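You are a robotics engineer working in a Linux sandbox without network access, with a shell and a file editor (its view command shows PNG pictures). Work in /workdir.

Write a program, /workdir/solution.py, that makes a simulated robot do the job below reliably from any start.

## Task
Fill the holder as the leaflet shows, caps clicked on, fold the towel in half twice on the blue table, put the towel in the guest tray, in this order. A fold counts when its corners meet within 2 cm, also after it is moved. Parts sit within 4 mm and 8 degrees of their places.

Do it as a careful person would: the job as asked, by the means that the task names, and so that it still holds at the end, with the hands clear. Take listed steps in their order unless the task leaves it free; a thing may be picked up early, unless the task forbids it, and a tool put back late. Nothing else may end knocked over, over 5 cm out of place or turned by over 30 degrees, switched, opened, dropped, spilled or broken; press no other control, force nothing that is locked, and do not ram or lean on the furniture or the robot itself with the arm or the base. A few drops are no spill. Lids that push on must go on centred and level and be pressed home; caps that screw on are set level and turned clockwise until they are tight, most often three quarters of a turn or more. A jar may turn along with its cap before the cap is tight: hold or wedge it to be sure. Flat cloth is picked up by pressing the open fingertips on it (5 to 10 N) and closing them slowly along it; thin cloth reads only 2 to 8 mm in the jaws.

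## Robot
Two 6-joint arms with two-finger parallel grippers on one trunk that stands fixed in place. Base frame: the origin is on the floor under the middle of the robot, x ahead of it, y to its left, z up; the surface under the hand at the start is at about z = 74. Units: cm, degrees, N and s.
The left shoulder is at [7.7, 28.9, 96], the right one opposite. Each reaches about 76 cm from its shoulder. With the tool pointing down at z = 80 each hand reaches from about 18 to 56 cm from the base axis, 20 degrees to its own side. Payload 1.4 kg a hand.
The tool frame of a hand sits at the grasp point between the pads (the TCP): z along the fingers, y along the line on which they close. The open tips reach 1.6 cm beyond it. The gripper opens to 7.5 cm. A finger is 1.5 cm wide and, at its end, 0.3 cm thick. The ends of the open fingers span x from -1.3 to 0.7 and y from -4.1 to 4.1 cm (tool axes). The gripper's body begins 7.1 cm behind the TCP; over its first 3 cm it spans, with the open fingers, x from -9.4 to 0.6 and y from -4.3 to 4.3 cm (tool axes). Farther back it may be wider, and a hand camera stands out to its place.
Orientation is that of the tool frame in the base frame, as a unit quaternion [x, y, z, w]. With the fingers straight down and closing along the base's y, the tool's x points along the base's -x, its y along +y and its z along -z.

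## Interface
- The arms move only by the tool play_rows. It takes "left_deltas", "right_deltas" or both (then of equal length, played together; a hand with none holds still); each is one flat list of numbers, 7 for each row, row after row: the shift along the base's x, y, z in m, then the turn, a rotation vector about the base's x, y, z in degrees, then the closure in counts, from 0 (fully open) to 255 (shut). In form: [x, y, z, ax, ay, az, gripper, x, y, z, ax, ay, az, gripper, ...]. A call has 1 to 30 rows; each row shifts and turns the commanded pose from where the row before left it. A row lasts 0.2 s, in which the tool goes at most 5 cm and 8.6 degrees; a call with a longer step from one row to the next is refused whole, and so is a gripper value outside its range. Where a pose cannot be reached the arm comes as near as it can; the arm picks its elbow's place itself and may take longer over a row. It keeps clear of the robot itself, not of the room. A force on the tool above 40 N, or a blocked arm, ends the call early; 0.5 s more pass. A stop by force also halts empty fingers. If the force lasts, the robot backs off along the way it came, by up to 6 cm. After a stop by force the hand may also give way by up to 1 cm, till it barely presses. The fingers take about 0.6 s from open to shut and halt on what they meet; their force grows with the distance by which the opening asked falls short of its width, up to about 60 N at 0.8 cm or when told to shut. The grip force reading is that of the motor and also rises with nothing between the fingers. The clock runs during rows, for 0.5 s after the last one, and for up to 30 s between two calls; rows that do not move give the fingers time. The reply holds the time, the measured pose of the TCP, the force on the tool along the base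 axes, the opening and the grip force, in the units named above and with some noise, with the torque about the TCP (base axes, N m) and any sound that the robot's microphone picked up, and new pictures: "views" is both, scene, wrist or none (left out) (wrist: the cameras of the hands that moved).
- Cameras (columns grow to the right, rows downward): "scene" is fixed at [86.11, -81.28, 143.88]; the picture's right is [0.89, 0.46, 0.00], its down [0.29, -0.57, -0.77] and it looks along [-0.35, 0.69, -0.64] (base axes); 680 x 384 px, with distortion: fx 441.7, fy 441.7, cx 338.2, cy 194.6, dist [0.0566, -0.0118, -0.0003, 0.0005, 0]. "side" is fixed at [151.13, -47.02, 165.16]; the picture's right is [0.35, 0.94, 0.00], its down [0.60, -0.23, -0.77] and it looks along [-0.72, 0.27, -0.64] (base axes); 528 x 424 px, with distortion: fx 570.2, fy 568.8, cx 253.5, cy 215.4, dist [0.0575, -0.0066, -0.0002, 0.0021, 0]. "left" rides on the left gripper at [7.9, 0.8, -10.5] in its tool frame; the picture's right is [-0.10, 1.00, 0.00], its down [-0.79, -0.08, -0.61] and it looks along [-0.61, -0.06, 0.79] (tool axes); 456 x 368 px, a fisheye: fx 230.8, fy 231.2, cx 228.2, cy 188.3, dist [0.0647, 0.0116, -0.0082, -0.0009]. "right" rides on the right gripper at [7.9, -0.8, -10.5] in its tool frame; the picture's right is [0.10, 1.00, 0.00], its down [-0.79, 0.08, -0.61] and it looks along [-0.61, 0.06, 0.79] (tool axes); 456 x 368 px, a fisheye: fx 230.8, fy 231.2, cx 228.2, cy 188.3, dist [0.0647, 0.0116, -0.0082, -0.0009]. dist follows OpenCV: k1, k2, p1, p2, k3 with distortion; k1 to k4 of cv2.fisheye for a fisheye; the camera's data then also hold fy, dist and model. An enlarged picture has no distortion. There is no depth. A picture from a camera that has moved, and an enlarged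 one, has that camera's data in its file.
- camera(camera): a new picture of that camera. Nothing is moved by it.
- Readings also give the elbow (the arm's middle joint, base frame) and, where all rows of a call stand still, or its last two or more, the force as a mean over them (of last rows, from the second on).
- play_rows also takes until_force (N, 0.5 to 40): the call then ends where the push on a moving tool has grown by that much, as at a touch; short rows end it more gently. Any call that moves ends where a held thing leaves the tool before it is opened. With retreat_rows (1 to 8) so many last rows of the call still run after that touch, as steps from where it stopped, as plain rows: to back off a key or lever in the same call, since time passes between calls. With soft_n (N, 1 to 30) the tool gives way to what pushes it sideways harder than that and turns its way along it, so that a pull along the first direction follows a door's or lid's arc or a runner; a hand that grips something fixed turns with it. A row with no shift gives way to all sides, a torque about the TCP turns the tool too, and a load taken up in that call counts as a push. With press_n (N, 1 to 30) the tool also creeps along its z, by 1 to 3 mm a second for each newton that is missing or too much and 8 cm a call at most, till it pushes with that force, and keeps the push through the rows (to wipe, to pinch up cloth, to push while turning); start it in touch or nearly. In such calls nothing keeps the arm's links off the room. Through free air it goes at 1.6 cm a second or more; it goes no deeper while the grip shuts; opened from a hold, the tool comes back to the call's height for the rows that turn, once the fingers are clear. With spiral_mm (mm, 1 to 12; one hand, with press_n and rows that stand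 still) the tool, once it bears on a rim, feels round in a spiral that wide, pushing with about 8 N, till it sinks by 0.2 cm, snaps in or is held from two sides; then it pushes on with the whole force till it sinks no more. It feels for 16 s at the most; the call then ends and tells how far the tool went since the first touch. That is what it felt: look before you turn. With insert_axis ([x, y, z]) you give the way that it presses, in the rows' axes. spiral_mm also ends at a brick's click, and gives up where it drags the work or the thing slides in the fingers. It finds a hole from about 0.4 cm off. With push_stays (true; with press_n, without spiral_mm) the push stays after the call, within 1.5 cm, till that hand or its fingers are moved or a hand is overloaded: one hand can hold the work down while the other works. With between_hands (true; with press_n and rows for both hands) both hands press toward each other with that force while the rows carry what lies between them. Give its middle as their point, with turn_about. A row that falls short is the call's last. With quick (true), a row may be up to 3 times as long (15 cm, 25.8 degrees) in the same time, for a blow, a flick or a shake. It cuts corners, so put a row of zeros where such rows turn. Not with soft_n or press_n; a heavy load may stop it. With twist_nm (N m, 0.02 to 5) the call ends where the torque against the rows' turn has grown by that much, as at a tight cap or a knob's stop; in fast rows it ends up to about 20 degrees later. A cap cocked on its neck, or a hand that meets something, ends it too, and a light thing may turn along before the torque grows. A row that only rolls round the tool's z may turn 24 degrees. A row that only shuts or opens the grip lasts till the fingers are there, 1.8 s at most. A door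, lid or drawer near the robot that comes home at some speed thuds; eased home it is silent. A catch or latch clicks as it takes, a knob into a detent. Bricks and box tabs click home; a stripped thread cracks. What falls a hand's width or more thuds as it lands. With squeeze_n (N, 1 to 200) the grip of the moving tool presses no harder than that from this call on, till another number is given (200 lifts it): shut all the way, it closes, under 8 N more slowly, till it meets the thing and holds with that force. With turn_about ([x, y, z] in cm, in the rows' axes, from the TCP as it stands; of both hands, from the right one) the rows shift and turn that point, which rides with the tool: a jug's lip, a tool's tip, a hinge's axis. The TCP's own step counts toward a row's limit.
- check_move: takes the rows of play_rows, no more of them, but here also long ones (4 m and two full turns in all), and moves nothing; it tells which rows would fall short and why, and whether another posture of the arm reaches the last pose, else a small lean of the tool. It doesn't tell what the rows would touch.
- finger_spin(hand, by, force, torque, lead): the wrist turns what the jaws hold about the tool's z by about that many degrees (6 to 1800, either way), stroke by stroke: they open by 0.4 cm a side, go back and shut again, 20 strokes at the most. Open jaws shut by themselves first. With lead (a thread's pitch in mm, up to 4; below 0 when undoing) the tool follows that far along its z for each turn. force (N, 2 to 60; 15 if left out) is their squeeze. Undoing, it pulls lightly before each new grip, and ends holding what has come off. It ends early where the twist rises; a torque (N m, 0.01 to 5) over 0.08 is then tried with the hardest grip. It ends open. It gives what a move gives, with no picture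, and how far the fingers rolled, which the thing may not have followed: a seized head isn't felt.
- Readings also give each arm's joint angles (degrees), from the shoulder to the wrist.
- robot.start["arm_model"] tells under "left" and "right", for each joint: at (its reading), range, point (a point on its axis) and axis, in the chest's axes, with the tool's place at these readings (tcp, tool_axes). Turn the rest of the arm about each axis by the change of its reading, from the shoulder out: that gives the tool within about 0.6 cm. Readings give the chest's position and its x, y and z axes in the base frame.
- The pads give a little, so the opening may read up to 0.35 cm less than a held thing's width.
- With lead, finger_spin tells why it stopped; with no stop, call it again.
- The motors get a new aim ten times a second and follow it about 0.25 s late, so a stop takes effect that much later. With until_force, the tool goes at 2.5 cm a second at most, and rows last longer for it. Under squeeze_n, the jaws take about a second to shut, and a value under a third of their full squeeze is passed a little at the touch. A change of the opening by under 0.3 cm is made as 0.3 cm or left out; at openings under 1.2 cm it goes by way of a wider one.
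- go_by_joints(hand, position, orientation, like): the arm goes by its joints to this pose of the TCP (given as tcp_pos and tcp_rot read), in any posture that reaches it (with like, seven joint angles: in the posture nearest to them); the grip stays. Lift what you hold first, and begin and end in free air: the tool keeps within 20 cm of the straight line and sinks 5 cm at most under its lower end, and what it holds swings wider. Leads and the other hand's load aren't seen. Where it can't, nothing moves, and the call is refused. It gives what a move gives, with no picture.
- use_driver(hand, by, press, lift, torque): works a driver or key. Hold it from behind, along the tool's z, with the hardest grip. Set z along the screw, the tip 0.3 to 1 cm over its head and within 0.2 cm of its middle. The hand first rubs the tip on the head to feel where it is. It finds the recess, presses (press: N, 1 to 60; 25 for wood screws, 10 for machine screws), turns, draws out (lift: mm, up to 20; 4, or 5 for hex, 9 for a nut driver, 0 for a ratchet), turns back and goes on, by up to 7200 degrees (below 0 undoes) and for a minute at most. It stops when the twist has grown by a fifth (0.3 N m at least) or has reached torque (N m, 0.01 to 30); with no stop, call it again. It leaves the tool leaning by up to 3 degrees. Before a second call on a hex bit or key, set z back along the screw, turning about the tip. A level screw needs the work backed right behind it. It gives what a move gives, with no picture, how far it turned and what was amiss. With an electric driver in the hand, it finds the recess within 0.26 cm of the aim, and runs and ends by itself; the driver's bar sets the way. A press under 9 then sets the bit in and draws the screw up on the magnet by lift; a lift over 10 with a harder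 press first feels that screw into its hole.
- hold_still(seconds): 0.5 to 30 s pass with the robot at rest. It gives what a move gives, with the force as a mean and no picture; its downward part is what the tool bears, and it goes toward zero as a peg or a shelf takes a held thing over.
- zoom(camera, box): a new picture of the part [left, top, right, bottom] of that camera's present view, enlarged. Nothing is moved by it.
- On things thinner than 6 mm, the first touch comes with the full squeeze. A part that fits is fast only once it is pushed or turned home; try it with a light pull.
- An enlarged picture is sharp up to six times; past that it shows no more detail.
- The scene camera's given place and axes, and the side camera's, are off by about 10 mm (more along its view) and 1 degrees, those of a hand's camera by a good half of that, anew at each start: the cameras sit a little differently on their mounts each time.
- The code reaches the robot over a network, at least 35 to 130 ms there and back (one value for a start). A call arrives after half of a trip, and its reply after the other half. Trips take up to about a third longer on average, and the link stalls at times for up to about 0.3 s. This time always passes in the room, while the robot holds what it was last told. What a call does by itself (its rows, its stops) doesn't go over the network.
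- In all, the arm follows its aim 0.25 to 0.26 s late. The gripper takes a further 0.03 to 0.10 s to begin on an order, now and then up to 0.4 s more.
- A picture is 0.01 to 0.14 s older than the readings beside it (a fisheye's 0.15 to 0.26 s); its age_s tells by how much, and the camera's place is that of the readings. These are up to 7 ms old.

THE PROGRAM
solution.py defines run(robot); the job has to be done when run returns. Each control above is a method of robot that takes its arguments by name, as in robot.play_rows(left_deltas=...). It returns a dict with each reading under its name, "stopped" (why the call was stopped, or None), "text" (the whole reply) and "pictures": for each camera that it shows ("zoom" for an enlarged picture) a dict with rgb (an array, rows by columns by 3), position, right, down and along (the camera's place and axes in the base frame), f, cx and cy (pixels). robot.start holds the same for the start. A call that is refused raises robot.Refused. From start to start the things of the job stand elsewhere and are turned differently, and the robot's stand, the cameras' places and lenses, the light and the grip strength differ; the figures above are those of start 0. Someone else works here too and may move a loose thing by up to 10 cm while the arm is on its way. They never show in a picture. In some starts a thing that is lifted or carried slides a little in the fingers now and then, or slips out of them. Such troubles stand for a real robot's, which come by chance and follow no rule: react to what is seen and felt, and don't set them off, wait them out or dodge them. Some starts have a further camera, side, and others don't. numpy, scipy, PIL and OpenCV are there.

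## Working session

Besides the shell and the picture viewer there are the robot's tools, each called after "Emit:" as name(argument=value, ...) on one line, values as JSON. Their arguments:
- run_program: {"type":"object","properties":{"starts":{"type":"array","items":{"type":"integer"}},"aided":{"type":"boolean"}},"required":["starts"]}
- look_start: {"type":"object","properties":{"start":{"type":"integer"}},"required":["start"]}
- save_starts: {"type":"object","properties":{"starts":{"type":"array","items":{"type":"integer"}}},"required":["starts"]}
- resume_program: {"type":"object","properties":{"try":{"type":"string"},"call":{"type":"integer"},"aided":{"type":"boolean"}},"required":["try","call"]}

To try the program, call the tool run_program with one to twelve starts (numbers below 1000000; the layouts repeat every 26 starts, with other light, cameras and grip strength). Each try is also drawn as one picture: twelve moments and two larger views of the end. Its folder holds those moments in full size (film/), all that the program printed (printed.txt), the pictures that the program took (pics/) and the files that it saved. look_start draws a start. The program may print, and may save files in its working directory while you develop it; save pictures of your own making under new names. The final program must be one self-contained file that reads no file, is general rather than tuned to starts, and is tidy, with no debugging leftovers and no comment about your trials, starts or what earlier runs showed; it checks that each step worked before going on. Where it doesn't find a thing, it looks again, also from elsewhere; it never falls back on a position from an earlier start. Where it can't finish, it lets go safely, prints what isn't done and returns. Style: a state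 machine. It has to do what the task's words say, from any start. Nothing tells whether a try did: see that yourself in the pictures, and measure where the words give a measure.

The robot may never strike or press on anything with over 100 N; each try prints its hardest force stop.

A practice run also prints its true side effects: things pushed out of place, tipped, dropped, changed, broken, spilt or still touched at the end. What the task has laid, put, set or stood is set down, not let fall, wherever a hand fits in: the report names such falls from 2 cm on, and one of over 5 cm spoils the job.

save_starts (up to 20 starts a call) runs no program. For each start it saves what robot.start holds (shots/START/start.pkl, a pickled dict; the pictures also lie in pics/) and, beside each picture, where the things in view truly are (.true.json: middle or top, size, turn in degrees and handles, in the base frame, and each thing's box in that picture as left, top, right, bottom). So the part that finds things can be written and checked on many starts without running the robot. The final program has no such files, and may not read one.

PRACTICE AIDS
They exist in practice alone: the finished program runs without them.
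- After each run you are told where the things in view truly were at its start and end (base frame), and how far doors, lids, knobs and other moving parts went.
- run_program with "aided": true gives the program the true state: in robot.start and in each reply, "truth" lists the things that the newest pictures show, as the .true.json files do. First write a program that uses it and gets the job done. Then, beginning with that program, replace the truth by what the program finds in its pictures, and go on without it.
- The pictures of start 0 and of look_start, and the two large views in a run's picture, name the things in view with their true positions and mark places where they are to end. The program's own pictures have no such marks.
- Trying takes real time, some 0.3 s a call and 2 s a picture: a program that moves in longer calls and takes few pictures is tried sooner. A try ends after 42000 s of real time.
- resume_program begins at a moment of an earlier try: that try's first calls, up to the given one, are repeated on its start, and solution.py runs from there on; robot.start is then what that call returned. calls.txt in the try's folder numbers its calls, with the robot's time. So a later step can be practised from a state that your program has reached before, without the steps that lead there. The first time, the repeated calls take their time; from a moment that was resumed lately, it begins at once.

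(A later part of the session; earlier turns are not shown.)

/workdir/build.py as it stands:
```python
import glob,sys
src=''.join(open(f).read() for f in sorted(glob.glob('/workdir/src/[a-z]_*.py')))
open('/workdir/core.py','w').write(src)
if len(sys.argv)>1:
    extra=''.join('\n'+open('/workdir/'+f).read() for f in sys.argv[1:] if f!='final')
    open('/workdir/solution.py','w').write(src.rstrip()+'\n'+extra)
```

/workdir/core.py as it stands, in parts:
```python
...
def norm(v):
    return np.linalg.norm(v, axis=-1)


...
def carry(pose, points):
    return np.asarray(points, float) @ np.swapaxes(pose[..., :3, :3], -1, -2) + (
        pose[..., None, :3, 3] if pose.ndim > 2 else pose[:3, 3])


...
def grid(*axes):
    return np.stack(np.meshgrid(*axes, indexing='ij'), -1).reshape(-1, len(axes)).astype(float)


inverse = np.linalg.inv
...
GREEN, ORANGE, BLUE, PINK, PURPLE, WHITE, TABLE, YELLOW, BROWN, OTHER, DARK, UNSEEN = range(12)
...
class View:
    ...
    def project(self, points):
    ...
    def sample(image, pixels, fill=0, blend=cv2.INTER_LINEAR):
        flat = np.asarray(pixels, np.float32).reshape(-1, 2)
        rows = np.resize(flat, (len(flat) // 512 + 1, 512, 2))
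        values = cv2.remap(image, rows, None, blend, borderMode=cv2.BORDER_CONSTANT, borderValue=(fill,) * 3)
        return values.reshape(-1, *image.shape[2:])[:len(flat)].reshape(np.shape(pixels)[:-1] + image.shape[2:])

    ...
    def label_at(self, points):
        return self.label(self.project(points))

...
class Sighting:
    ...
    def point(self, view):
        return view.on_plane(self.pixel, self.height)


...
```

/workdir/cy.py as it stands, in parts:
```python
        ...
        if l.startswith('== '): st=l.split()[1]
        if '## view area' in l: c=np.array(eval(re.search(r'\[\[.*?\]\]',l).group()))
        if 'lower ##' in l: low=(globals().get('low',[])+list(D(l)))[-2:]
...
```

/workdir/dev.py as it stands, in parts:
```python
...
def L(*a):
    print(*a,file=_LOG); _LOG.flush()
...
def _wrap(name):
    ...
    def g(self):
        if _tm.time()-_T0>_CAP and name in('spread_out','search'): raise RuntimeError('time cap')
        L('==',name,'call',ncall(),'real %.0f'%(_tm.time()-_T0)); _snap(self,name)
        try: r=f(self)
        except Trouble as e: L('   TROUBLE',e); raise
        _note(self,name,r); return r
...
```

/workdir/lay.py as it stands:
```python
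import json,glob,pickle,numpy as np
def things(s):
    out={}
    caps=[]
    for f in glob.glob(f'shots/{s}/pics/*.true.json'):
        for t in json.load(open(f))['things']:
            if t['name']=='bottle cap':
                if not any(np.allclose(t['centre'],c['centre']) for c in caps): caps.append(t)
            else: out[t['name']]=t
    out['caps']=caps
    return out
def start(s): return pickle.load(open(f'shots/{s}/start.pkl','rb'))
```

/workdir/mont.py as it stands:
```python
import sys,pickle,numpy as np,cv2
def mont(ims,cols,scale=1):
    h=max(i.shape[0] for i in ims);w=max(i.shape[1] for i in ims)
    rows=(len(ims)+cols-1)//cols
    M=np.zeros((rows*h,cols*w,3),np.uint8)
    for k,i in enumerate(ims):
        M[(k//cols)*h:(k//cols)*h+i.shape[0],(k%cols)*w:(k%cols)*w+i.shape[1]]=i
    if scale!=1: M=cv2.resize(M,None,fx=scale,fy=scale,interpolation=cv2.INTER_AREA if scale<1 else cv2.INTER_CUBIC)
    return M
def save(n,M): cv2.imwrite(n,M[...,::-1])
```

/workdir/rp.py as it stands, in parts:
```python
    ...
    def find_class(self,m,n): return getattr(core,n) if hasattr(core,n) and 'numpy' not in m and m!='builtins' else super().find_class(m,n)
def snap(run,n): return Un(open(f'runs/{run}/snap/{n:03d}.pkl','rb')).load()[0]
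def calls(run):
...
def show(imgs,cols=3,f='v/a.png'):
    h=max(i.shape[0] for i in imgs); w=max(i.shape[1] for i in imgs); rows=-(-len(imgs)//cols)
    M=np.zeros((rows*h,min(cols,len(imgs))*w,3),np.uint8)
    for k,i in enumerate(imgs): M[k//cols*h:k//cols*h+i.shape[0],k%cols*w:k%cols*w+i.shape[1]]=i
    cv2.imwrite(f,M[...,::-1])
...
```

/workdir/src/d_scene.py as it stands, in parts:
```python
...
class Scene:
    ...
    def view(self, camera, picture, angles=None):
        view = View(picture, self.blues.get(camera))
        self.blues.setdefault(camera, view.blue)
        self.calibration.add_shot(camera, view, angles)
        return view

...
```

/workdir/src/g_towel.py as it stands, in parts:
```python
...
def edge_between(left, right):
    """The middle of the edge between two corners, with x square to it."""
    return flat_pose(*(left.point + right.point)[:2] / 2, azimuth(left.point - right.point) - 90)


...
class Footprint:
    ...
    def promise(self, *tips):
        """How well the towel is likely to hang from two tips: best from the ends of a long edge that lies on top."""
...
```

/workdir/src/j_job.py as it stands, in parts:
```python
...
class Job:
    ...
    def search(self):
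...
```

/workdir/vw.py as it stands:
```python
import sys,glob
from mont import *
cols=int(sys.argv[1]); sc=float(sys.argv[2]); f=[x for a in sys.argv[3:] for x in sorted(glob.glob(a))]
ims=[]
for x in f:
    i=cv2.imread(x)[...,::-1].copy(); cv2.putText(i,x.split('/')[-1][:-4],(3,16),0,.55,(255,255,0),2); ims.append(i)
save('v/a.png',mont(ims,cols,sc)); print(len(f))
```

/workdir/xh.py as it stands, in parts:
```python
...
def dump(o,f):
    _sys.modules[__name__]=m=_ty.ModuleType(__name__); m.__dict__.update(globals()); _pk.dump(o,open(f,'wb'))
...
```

```bash
cd /workdir && cat tl lw; for r in 152 163; do grep -B5 "TROUBLE the right arm cannot" runs/062_start$r/log.txt | cut -c1-170; done; grep -h TROUBLE runs/062*/log.txt | cut -c1-80 | sort | uniq -c
```

```text
#!/usr/bin/env python3
"""compact towel log: tl RUN [from] [to]"""
import sys,re,glob
a=[int(x) for x in sys.argv[2:]]+[0,9999][len(sys.argv)-2:]
for r in sorted(glob.glob('/workdir/runs/%s*/log.txt'%sys.argv[1]) if '_' not in sys.argv[1] else ['/workdir/runs/%s/log.txt'%sys.argv[1]]):
    print('\n###',r.split('/')[3],end=''); n=0; on=False
    for l in open(r):
        if l[0].isdigit(): n=int(l.split()[0])
        if '== inspect' in l or '== shift_towel' in l or '## view' in l: on=True
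        if not a[0]<=n<=a[1] or not (on or 'Error' in l): continue
        l=re.sub(r' +',' ',l.strip()).replace('left','L').replace('right','R').replace("'",'').replace(', ',',')
        if '## view' in l: print('\n%d'%n,'A'+l.split()[3],'open',l.split('open ')[1].split()[0],end=' ')
        elif '## tips' in l: print('['+' '.join(('%s'%c if float(d)<2 else 'x')+'*'*(float(s)>.68 and float(f)>.25 and float(w)>.6) for c,d,s,f,w in re.findall(r'\((c\d):([\d.]+),([-\d.]+),([\d.]+),([-\d.]+)',l))+']',end=' ')
        elif '## released' in l:
            d=[float(x) for x in re.search(r'd03,12 (\S+) (\S+) 01,23 (\S+) (\S+) 02,13 (\S+) (\S+)',l).groups()]
            if max(d[:2])<5: print('| REL',d[:2] if d[2]>10 else d,end=' ')
        elif 'pinch ##' in l: w=l.split(); print('|',w[2]+w[4],w[7],w[9],end=' ')
        elif '##' in l: print('|',l.replace('## ','').replace('look_at_corner','look').replace('score ','').replace('[ ','[').replace('. ',' '),end=' ')
        elif 'TROUBLE' in l or 'Error' in l: print('|',l[:70],end=' ')
print()
#!/bin/bash
# lw RUN from to [width]
awk -v a=$2 -v b=$3 '$1+0>=a && $1+0>0{p=1} $1+0>b{exit} p{print}' runs/$1/log.txt | grep -v "approach \[" | sed "s/{'squeeze_n.*1\]}//; s/{'press_n.*1\]}//; s/look_with_either>//; s/>pass_through//; s/the commanded.*//" | cut -c1-${4:-190}
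      approach [-0.06 -0.05 -0.15  0.3   0.5  -0.31]
461 t850 hover>travel>pass_through 30  r [44.38  9.71 88.4 ] F[-1.9 -1.9  0. ] gap 3.46/0.0 
462 t851 hover>travel>pass_through 5  r [37.77 18.13 86.49] F[-0.4 -0.2  0.4] gap 3.46/0.0 
463 camera right sight_corner>_look2>look
      sight_corner ## right score 0.86 moved [-0.2  0.9 -2. ] {1: [3.1, -0.1, 0.5]} 
   TROUBLE the right arm cannot reach that pose
      approach [ 0.1  -0.05  0.74 -0.29 -0.15  0.2 ]
285 t465 hover>travel>pass_through 30  r [56.65 -2.24 87.66] F[-1.8 -1.6  0.5] gap 3.53/0.1 
286 t466 hover>travel>pass_through 4  r [54.55  4.6  85.92] F[-1.6 -1.6 -0.6] gap 3.53/0.1 
287 camera right sight_corner>_look2>look
      sight_corner ## right score 0.76 moved [ -0.8   0.8 -11. ] {1: [1.6, -1.2, 0.3]} 
   TROUBLE the right arm cannot reach that pose
--
      approach [ 0.29 -0.13  0.62 -0.28 -0.5   0.04]
299 t495 hover>travel>pass_through 30  r [55.47 -0.01 87.33] F[ 2.7  0.8 -0.4] gap 3.53/0.0 
300 t496 hover>travel>pass_through 3  r [54.07  4.7  86.08] F[-0.2  1.2 -0.1] gap 3.53/0.0 
301 camera right sight_corner>_look2>look
      sight_corner ## right score 0.82 moved [ -0.2   1.3 -12. ] {1: [1.6, -1.1, 0.3]} 
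   TROUBLE the right arm cannot reach that pose
--
      approach [-0.1  -0.32 -0.17 -0.27 -0.66 -0.86]
314 t525 hover>travel>pass_through 30  r [55.69 -0.4  87.39] F[0.9 1.4 0.8] gap 3.53/0.0 
315 t527 hover>travel>pass_through 3  r [54.17  4.31 86.13] F[-2.  -1.3 -0.4] gap 3.53/0.1 
316 camera right sight_corner>_look2>look
      sight_corner ## right score 0.83 moved [ -0.5   1.3 -12. ] {1: [1.8, -1.1, 0.3]} 
   TROUBLE the right arm cannot reach that pose
      1    TROUBLE in cycles the hands stopped: stopped in row 3 (right hand): the force
      1    TROUBLE no tip of the towel is within reach
      1    TROUBLE something holds the right arm back
      6    TROUBLE the body wash is not as it was seen before
      1    TROUBLE the cap does not go into its place
      2    TROUBLE the cap does not snap onto the shampoo
      2    TROUBLE the cap is not as it was seen before
      1    TROUBLE the hair oil is not as it was seen before
      1    TROUBLE the hands stopped: stopped in row 24 (right hand): the held thing lef
      1    TROUBLE the hands stopped: stopped in row 3 (right hand): the held thing left
      1    TROUBLE the hands stopped: stopped in row 6 (left hand): the held thing left 
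      1    TROUBLE the left arm stopped: stopped in row 7 (left hand): the held thing le
      4    TROUBLE the right arm cannot reach that pose
      1    TROUBLE the towel has slipped from the fingers
      2    TROUBLE there is no way to grip the things that are left
```

```bash
cd /workdir && python vw.py 7 .75 'runs/062_start150/t[0-9]*' 'runs/062_start152/t[0-9]*' 'runs/062_start158/t[0-9]*'
```

```text
34
```

View /workdir/v/a.png

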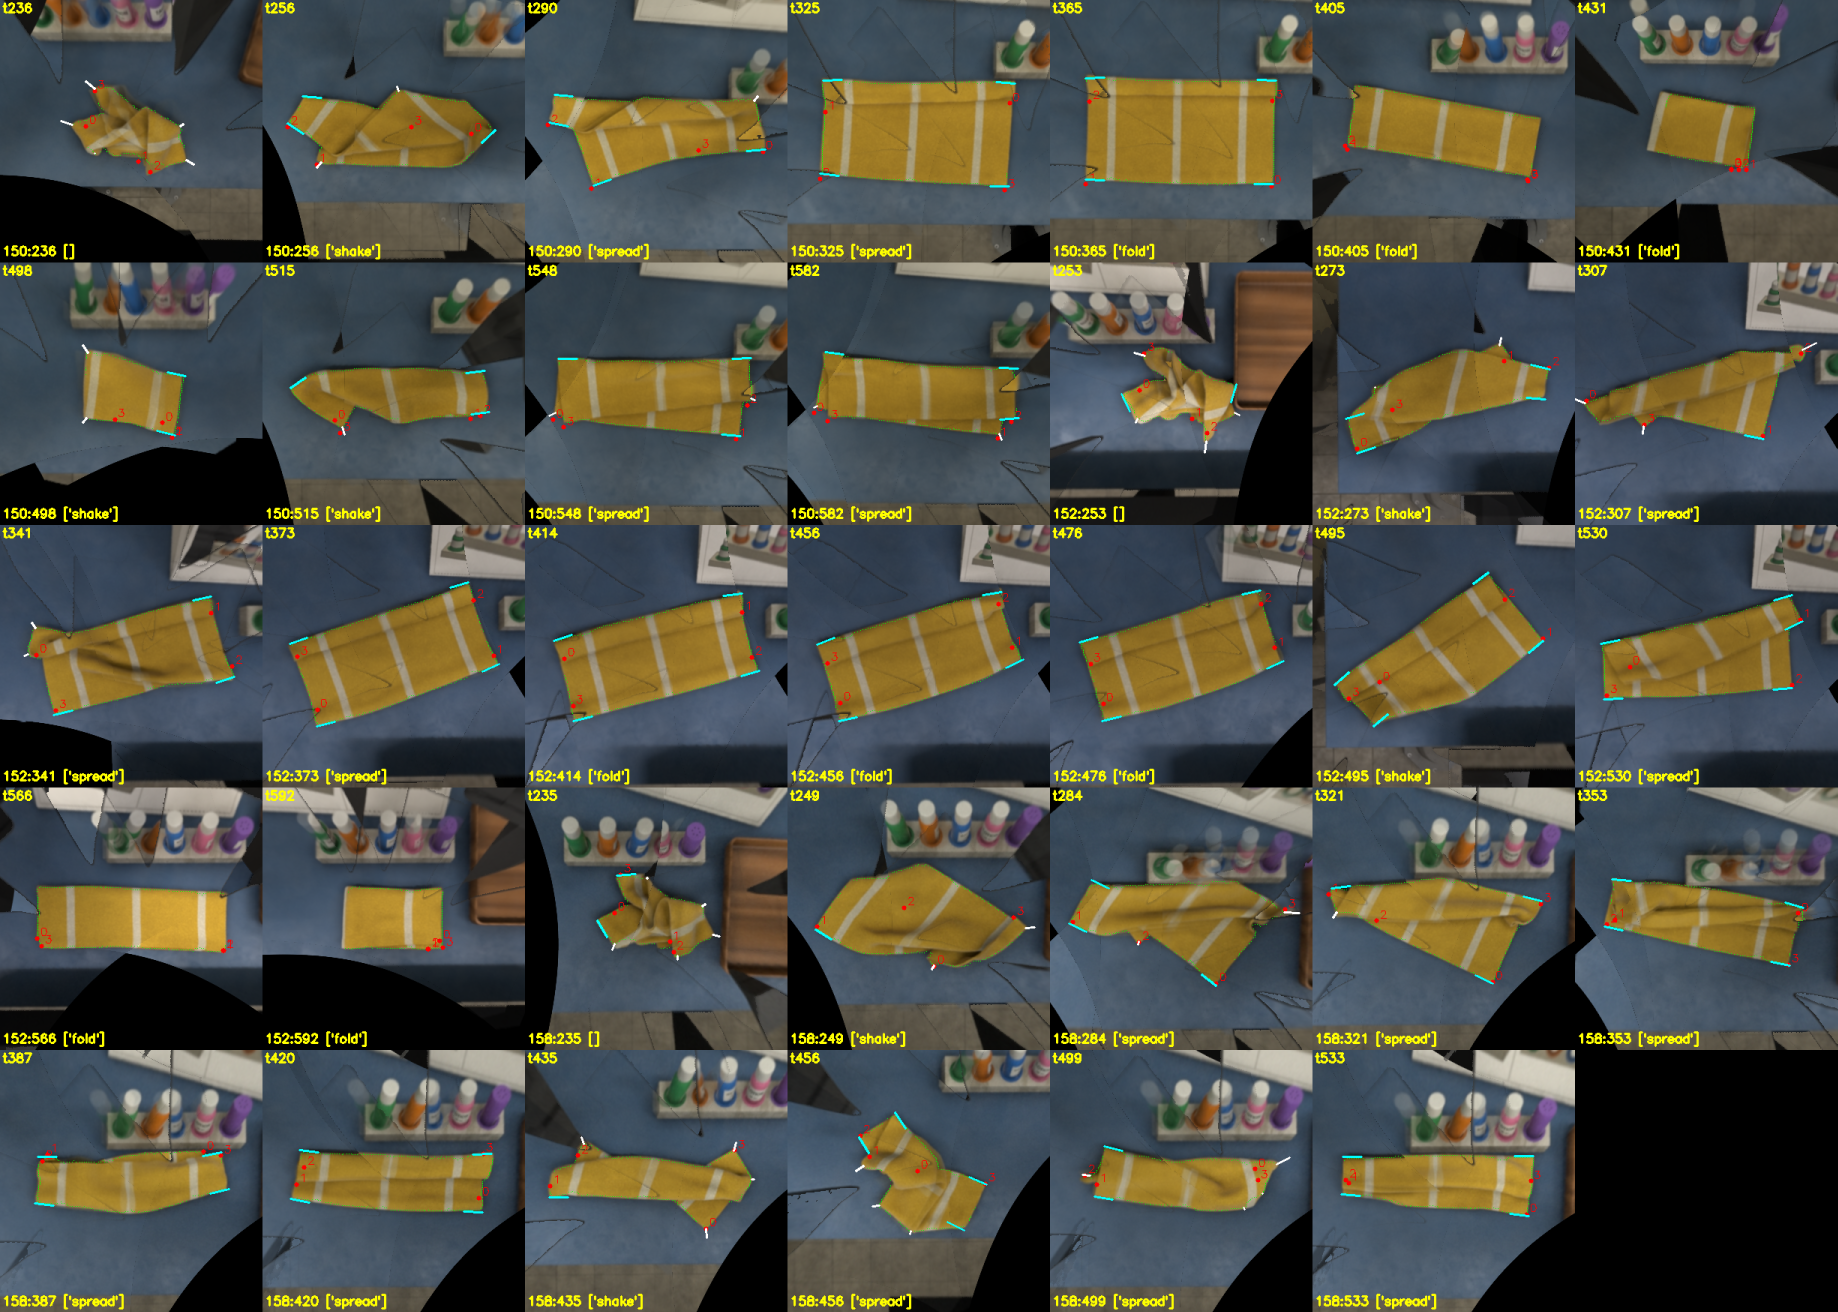

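```bash
cd /workdir && ./lw 062_start150 336 352 200; ./lw 062_start152 386 398 200;  ls runs/062_start152/o0[34]* runs/062_start150/o03*| tr '\n' ' '; cat q6.py
```

```text
336 camera side fold_lengthwise>sweep>film
337 zoom side [111, 114, 176, 179] fold_lengthwise>sweep>film
338 t582 fold_lengthwise>sweep>sweep 18  l [ 36.12  27.72 102.53] F[-1.4 -1.3 -0.5] gap 0.43/5.8 r [ 31.14  -7.74 102.64] F[ 0.7  1.3 -0.4] gap 0.4/7.2 
339 zoom side [47, 61, 254, 268] fold_lengthwise>sweep>film
340 t587 follow>sweep>sweep 20  l [44.84 26.57 84.84] F[ 1.2 -1.3 -1. ] gap 0.43/5.2 r [39.91 -9.32 85.03] F[0.5 0.7 0.2] gap 0.4/7.2 
341 zoom side [90, 92, 290, 293] follow>sweep>film
342 camera left fold_lengthwise>_look2>look
      lower ## score 0.88 moved [  2.9   1.4 -12. ] {1: [0.4, -1.7, 0.3]}
343 camera right fold_lengthwise>_look2>look
      lower ## score 0.85 moved [1.6 0.6 0. ] {0: [0.5, -0.2, 0.3]}
344 t592 follow>sweep>sweep 19  l [ 36.12  26.72 102.49] F[-0.3  0.2  0. ] gap 0.43/5.1 r [ 31.13  -7.86 102.74] F[ 0.8  0.4 -0.5] gap 0.4/7.0 
345 zoom side [46, 62, 254, 270] follow>sweep>film
346 t593 lay_out>stretch>widen 2  l [ 36.13  27.5  102.55] F[-0.3  0.  -0.3] gap 0.43/5.9 r [ 31.17  -8.46 102.98] F[-0.5  0.5  1. ] gap 0.4/7.3 
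347 t594 lay_out>stretch>widen 2  l [ 36.11  27.76 102.58] F[ 0.4 -0.9  0. ] gap 0.43/5.7 r [ 31.16  -8.88 103.07] F[0.5 2.2 0.4] gap 0.4/7.1 
      stretch ## 36.4 z [ 78.3  78.2 101.8 101.5]
348 t597 lay_out>sweep>sweep 9  l [ 24.96  44.77 104.01] F[-0.1 -1.9 -0.7] gap 0.26/54.6 r [ 24.97   9.   104.56] F[-0.7 -0.5 -0.1] gap 0.4/7.1 
349 zoom side [16, 44, 198, 227] lay_out>sweep>film
350 t602 lay_out>sweep>sweep 21  l [50.27 45.41 77.78] F[-0.5  0.  -0.4] gap 0.26/54.2 r [49.79  9.44 78.02] F[-0.9 -0.5  0. ] gap 0.4/6.5 
351 zoom side [118, 79, 290, 251] lay_out>sweep>film
352 t604 lay_out>release>release 6  l [50.18 45.45 77.53] F[ 0.1 -0.1 -0.3] gap 3.04/0.1 r [49.93  9.46 78.08] F[-0.2 -1.  -0.6] gap 2.97/0.0 
386 zoom side [0, 215, 39, 319] fold_lengthwise>sweep>film
387 t685 fold_lengthwise>sweep>sweep 24  l [ 24.77  25.38 103.53] F[ 0.2  0.3 -1.5] gap 0.42/51.2 r [ 25.39  -9.84 104.07] F[ 0.7 -0.4 -0.9] gap 0.43/51.3 
388 zoom side [52, 120, 361, 424] fold_lengthwise>sweep>film
389 t690 follow>sweep>sweep 20  l [34.35 25.79 85.95] F[ 1.7 -0.3 -0.2] gap 0.4/50.4 r [ 34.16 -10.04  86.37] F[ 0.2  0.5 -0.2] gap 0.43/51.0 
390 zoom side [76, 101, 354, 378] follow>sweep>film
391 camera left fold_lengthwise>_look2>look
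      lower ## score 0.50 moved [6.5 0.5 4. ] {0: [3.8, -1.3, 8.9], 3: [4.6, -1.2, 0.3]}
392 camera right fold_lengthwise>_look2>look
      lower ## score 0.71 moved [  6.5   1.7 -23. ] {1: [3.2, 0.4, 9.8], 2: [3.9, -0.6, 0.3]}
393 t695 follow>sweep>sweep 19  l [ 24.62  24.67 103.4 ] F[ 0.3  0.3 -0.4] gap 0.42/50.9 r [ 25.4   -9.92 104.01] F[-0.7 -0.2 -0.8] gap 0.43/51.0 
394 zoom side [54, 121, 363, 424] follow>sweep>film
395 t696 lay_out>stretch>widen 2  l [ 24.58  25.27 103.5 ] F[-0.4 -0.5  1.1] gap 0.42/50.9 r [ 25.42 -10.47 104.35] F[ 0.2  0.4 -0.4] gap 0.43/51.2 
396 t697 lay_out>stretch>widen 2  l [ 24.59  25.75 103.61] F[-0.3 -2.2  0.4] gap 0.42/51.0 r [ 25.45 -10.96 104.28] F[ 0.   1.5 -0.3] gap 0.43/50.8 
397 t698 lay_out>stretch>widen 2  l [ 24.5   26.03 103.66] F[-0.5 -2.6  0.1] gap 0.42/50.9 r [ 25.48 -11.   104.31] F[0.6 3.1 1.2] gap 0.43/51.0 
      stretch ## 36.8 z [100.6 101.7  81.2  82.1]
398 t701 lay_out>sweep>sweep 12  l [ 16.2   48.26 104.65] F[0.2 0.5 0.7] gap 0.42/50.5 r [ 27.23  13.33 105.23] F[-1.2 -1.9 -2. ] gap 0.43/50.8 
runs/062_start150/o0336_wise_si.png runs/062_start150/o0338_wise_si.png runs/062_start150/o0340_wise_si.png runs/062_start150/o0344_wise_si.png runs/062_start150/o0348_wise_si.png runs/062_start150/o0350_wise_si.png runs/062_start150/o0375_wise_si.png runs/062_start150/o0377_wise_si.png runs/062_start150/o0379_wise_si.png runs/062_start150/o0383_wise_si.png runs/062_start150/o0387_wise_si.png runs/062_start150/o0389_wise_si.png runs/062_start152/o0385_wise_si.png runs/062_start152/o0387_wise_si.png runs/062_start152/o0389_wise_si.png runs/062_start152/o0393_wise_si.png runs/062_start152/o0398_wise_si.png runs/062_start152/o0400_wise_si.png runs/062_start152/o0426_wise_si.png runs/062_start152/o0428_wise_si.png runs/062_start152/o0430_wise_si.png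 runs/062_start152/o0434_wise_si.png runs/062_start152/o0439_wise_si.png runs/062_start152/o0441_wise_si.png from rp import *
run,name=sys.argv[1:3]; C=calls(run); last=None
for n,c in C.items():
    for t in c[2].get('truth') or []:
        if name in t['name']:
            k=np.r_[t['centre'],t['tilt']/8]
            if last is None or norm(k-last)>.35: print(n,t['centre'],t['tilt'],end=' | ')
            last=k
```

```bash
cd /workdir && python vw.py 4 .7 'runs/062_start150/o03[3-5]*' 'runs/062_start152/o03*' 'runs/062_start152/o04[0-4]*'
```

```text
18
```

View /workdir/v/a.png

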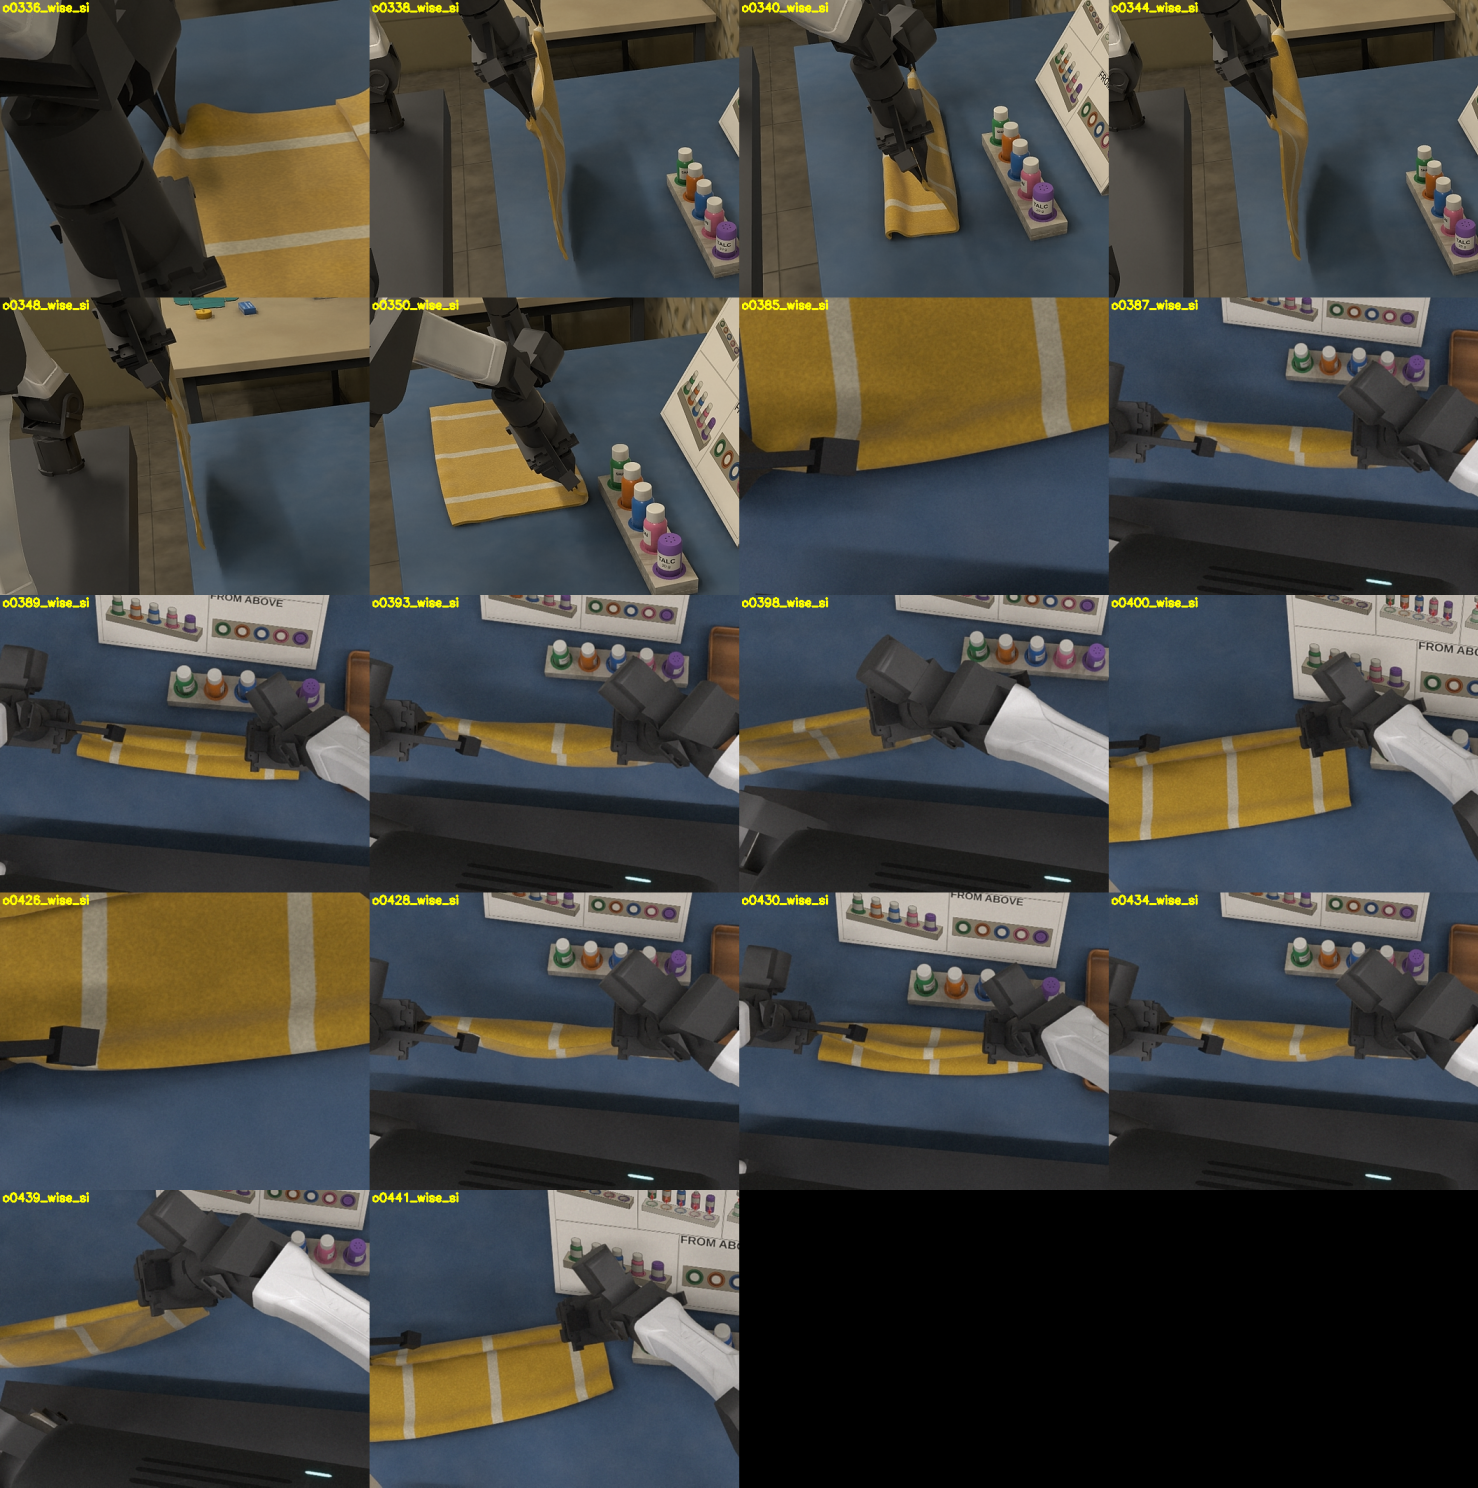

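```bash
cd /workdir && cat > q13.py <<'E'
import re,glob,sys,numpy as np
for r in sorted(glob.glob('runs/%s*/log.txt'%sys.argv[1])):
    last=None; out=[]
    for l in open(r):
        if 'stretch ##' in l: w=l.replace('[',' ').replace(']',' ').split(); last=(float(w[2]),np.array(w[4:8],float))
        if 'lay_out>stretch' in l: z=np.mean([float(x.split()[2]) for x in re.findall(r' [lr] \[([^\]]*)\]',l)])-1.4
        if '## tips' in l and last:
            T=re.findall(r"\('c(\d):([\d.]+)', ([-\d.]+), ([\d.]+), ([-\d.]+)",l); h=z-last[1]
            low=[i for i in range(4) if h[i]>12]; st=lambda i:min([(float(d),'*' if float(s)>.8 else '') for c,d,s,f,w in T if int(c)==i] or [(9,'')])
            out.append('%.0f:'%last[0]+','.join('%.0f>%.1f%s'%(h[i],*st(i)) for i in low)); last=None
    print(r.split('start')[1][:3],' | '.join(out))
E
python q13.py 062; python q13.py 060
```

```text
150 42:17>1.4* | 36:24>1.5*,24>1.3* | 36:23>0.8*,23>1.3* | 38:15>0.9* | 39:16>0.9
151 36:20>0.5*,24>0.5* | 44:16>0.6*,18>0.4*
152 44:20>0.5*,13>0.4 | 36:24>2.2,21>0.4* | 37:24>3.2*,21>2.0* | 37:21>3.0*,20>2.8* | 37:22>3.5*,20>2.9* | 39:22>0.4*,16>0.4*
153 42:18>0.5* | 38:14>0.4,23>0.4* | 36:23>1.1*,25>2.8* | 36: | 36:24>0.2*,25>0.1*
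156 39:23>0.3*,15>0.6 | 35:23>5.8*,24>3.1* | 38:21>0.6*,20>0.4*
157 39:13>0.6*,24>0.4* | 36:24>0.3*,24>0.6* | 45:20>0.5*,19>0.6* | 45:17>0.6
158 45:16>0.3*,15>0.2 | 43:19>0.1* | 34:15>0.1*,24>0.4* | 35:20>9.0 | 38:16>2.4*,14>2.7* | 39: | 36:12>0.2*,12>2.4*
161 39:24>6.3* | 38:17>0.1*,23>0.6* | 41:13>0.6*,18>0.7* | 34:23>1.0 | 44:
162 45:20>1.1*,17>1.0* | 37:24>0.8*,24>1.0* | 45:19>0.9*,14>0.7* | 36:22>0.4
163 36:23>0.1*,22>2.3* | 37:23>0.6*,22>0.2*
165 
167 42:19>0.4*,13>9.0 | 38:24>0.7*,20>0.7* | 44:16>5.8,21>0.4* | 43:21>0.4* | 40:22>0.3* | 40:20>0.3*
128 34:13>5.7* | 41:13>0.9,18>1.1*
130 
131 36:24>0.2*,25>0.5*
134 44:21>5.5 | 38:20>0.9*,24>1.1*
137 42:19>7.8 | 38:14>0.7,21>6.4 | 44:13>0.4,20>0.4* | 37:24>0.3*,23>1.6 | 44:18>10.1,19>6.5
138 44:18>0.9*,14>9.0 | 36:26>0.8*,25>0.7* | 37:26>9.1*,26>9.3* | 38:21>5.2 | 33:14>0.4 | 37:25>0.7*,24>0.3*
139 44:14>2.6,20>0.9* | 37:21>0.8*,21>0.8*
142 39:24>1.5*,17>1.0 | 37:25>1.4,25>1.6 | 38:22>1.3*,25>1.1 | 37:25>1.0*,24>1.2*
144 45:17>0.6*,18>0.4* | 44:19>0.6*,14>0.6* | 34:15>0.6*,25>0.6*
146 41:17>0.6* | 38:12>0.6* | 34:19>0.9,14>0.6* | 37:25>0.3* | 35:24>0.5*,25>0.5* | 37:26>9.4,26>8.9*
148 44:13>7.5,13>0.2 | 44:21>2.6,12>9.0 | 36:21>0.3 | 39:22>0.6* | 36:25>2.0,25>0.3* | 36:27>0.5*
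149 45:18>9.1 | 45:20>0.5 | 44:20>0.5 | 44:15>0.4 | 44:20>0.5 | 44:19>0.2,17>0.1 | 43:13>0.5*,16>0.3*
```

```bash
cd /workdir && F=""; for r in 151 153 156 157 161 162 167; do n=$(grep "== undo" runs/062_start$r/log.txt | head -1 | awk '{print $4}'); [ -z "$n" ] && continue; echo $r $n $(grep -A14 "UNDO" runs/062_start$r/log.txt | grep -E "UNDO|nip_hem" | head -2 | cut -c1-220); F="$F $(ls runs/062_start$r/t[0-9]*.png | awk -F'/t' -v n=$n '$2+0>n' | head -3)"; done; python vw.py 6 .7 $F
```

```text
151 498 ## UNDO mode 0
156 535 ## UNDO mode 1
157 433 ## UNDO mode 0 nip_hem ## op 3.0 left calls 6 gap 0.25 59.1 stray [-0.2 -0.2] nip [ 1.7 -4. 0.6] tilt 12 side -1 {0: [1.5, -6.3, 0.2], 1: [0.2, -1.4, 0.3], 2: [0.1, -4.0, 0.4]}
161 467 ## UNDO mode 0 nip_hem ## op 3.0 left calls 6 gap 0.37 54.6 stray [-0. -0.1] nip [ 1.9 -3.8 0.7] tilt 12 side -1 {1: [0.5, -1.8, 0.8], 2: [-0.0, -0.6, 0.3], 3: [2.2, -2.9, 0.1]}
162 532 ## UNDO mode 1 nip_hem ## op 4.0 left calls 6 gap 0.23 59.1 stray [-0.2 -0.1] nip [ 1.8 -2.8 1.1] tilt 27 side -1 {0: [0.9, -5.0, 0.2], 1: [-0.2, -2.1, 0.4], 2: [0.4, -2.9, 1.7]}
167 406 ## UNDO mode 1 nip_hem ## op 4.0 right calls 6 gap 0.3 6.1 stray [-0.4 -0.1] nip [ 1.7 -2.9 0.9] tilt 27 side -1 {1: [0.4, -1.6, 1.9], 2: [1.0, -0.8, 0.2], 3: [-0.4, -7.7, 0.3]}
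15
```

View /workdir/v/a.png

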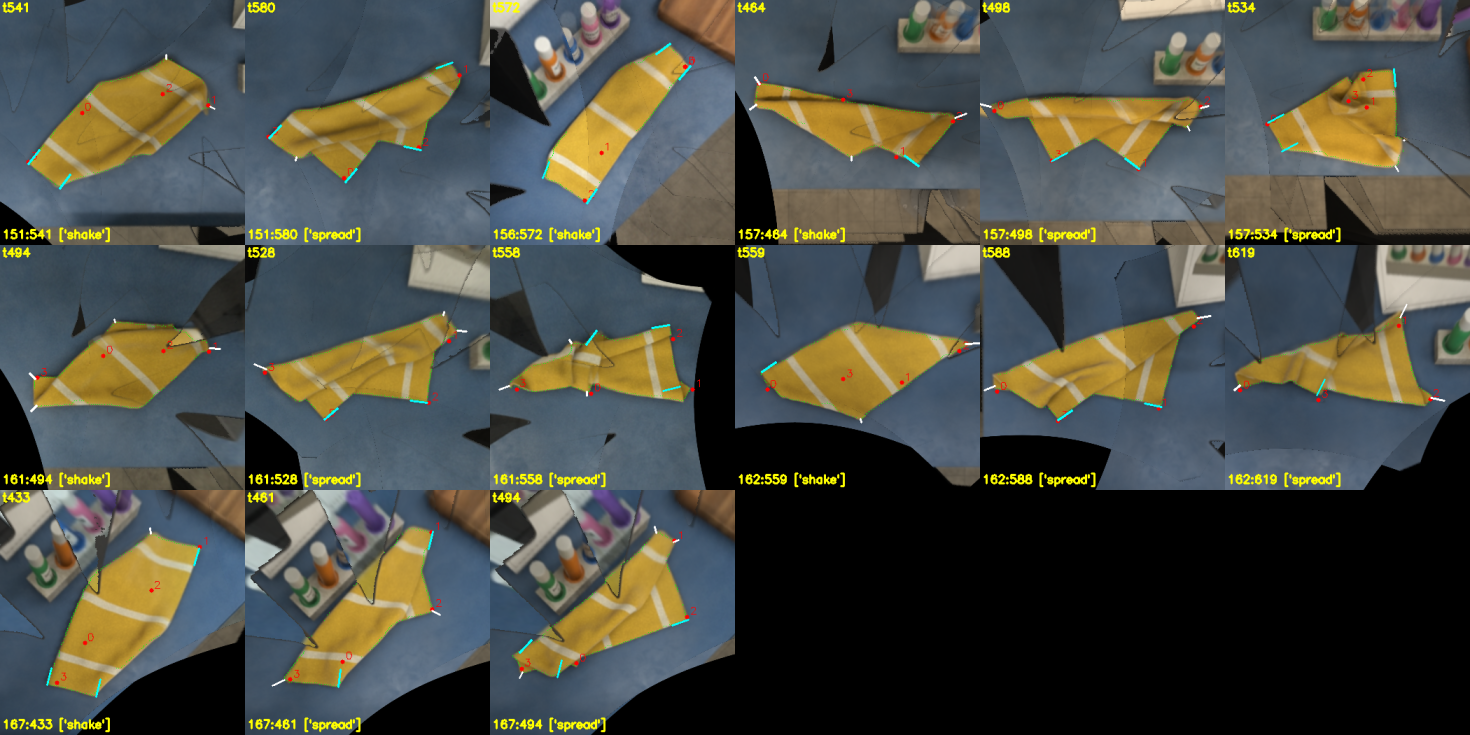

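```bash
cd /workdir && python build.py && cat > q14.py <<'E'
from rp import *
import re
ims=[]; D=[]
for r in sorted(glob.glob('runs/06[02]*/log.txt')+glob.glob('runs/058*/log.txt')):
    run=r.split('/')[1]; L=open(r).read().split('\n== ')
    for i,b in enumerate(L):
        if not b.startswith('spread_out') or 'stretch ##' not in b or i+1>=len(L) or '## view' not in L[i+1]: continue
        n=int(b.split()[2]); f=f'runs/{run}/snap/{n:03d}.pkl'
        if not os.path.exists(f): continue
        w=b.split('stretch ##')[1].replace('[',' ').replace(']',' ').split(); z=np.array(w[2:6],float); span=float(w[0]); top=sorted(np.argsort(-z)[:2])
        prev=[x for x in L[:i] if '## view' in x][-1]; TC=np.array(eval(re.search(r'## view.*?(\[\[.*?\]\])',prev).group(1))); A=float(L[i+1].split('## view area')[1].split()[0])
        job=snap(run,n); tips=[min(job.tips,key=lambda t:norm((t.point-TC[k])[:2])) for k in top]
        if top in([0,1],[2,3]): D.append((run,n,job.towel,tips,TC[top],A,span))
pickle.dump(D,open('v/spreads.pkl','wb')); print(len(D))
E
python q14.py; cat > q15.py <<'E'
from rp import *
D=pickle.load(open('v/spreads.pkl','rb')); ims=[]
for run,n,f,tips,TC,A,span in D:
    E=edge_between(*sorted(tips,key=lambda t:-t.point[1])); k=.19; P=carry(E,grid(np.arange(19,-11,-k),np.arange(25,-25,-k),[.5])).reshape(-1,len(np.arange(25,-25,-k)),3)
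    W=np.array([(v.label_at(P)<DARK)*norm(P-v.eye)**-12*1e20+1e-9 for v in f.views]); I=np.array([v.sample(v.image,v.project(P)) for v in f.views]); im=((I*W[...,None]).sum(0)/W.sum(0)[...,None]).astype(np.uint8).copy()
    px=lambda p:tuple(int(x) for x in ((np.array([19,25])-carry(inverse(E),p)[:2])/k)[::-1])
    for t in tips: cv2.circle(im,px(t.point),4,(0,255,255) if t.flat else (255,255,255),1)
    for c in TC: cv2.circle(im,px(c),2,(255,0,0),-1)
    cv2.putText(im,'%s:%d p%.1f A%d'%(run[-3:],n,f.promise(*tips),A),(2,152),0,.5,(0,255,0) if A>620 else (255,60,60),2); ims.append(im)
show(ims,7)
E
python q15.py
```

```text
45
```

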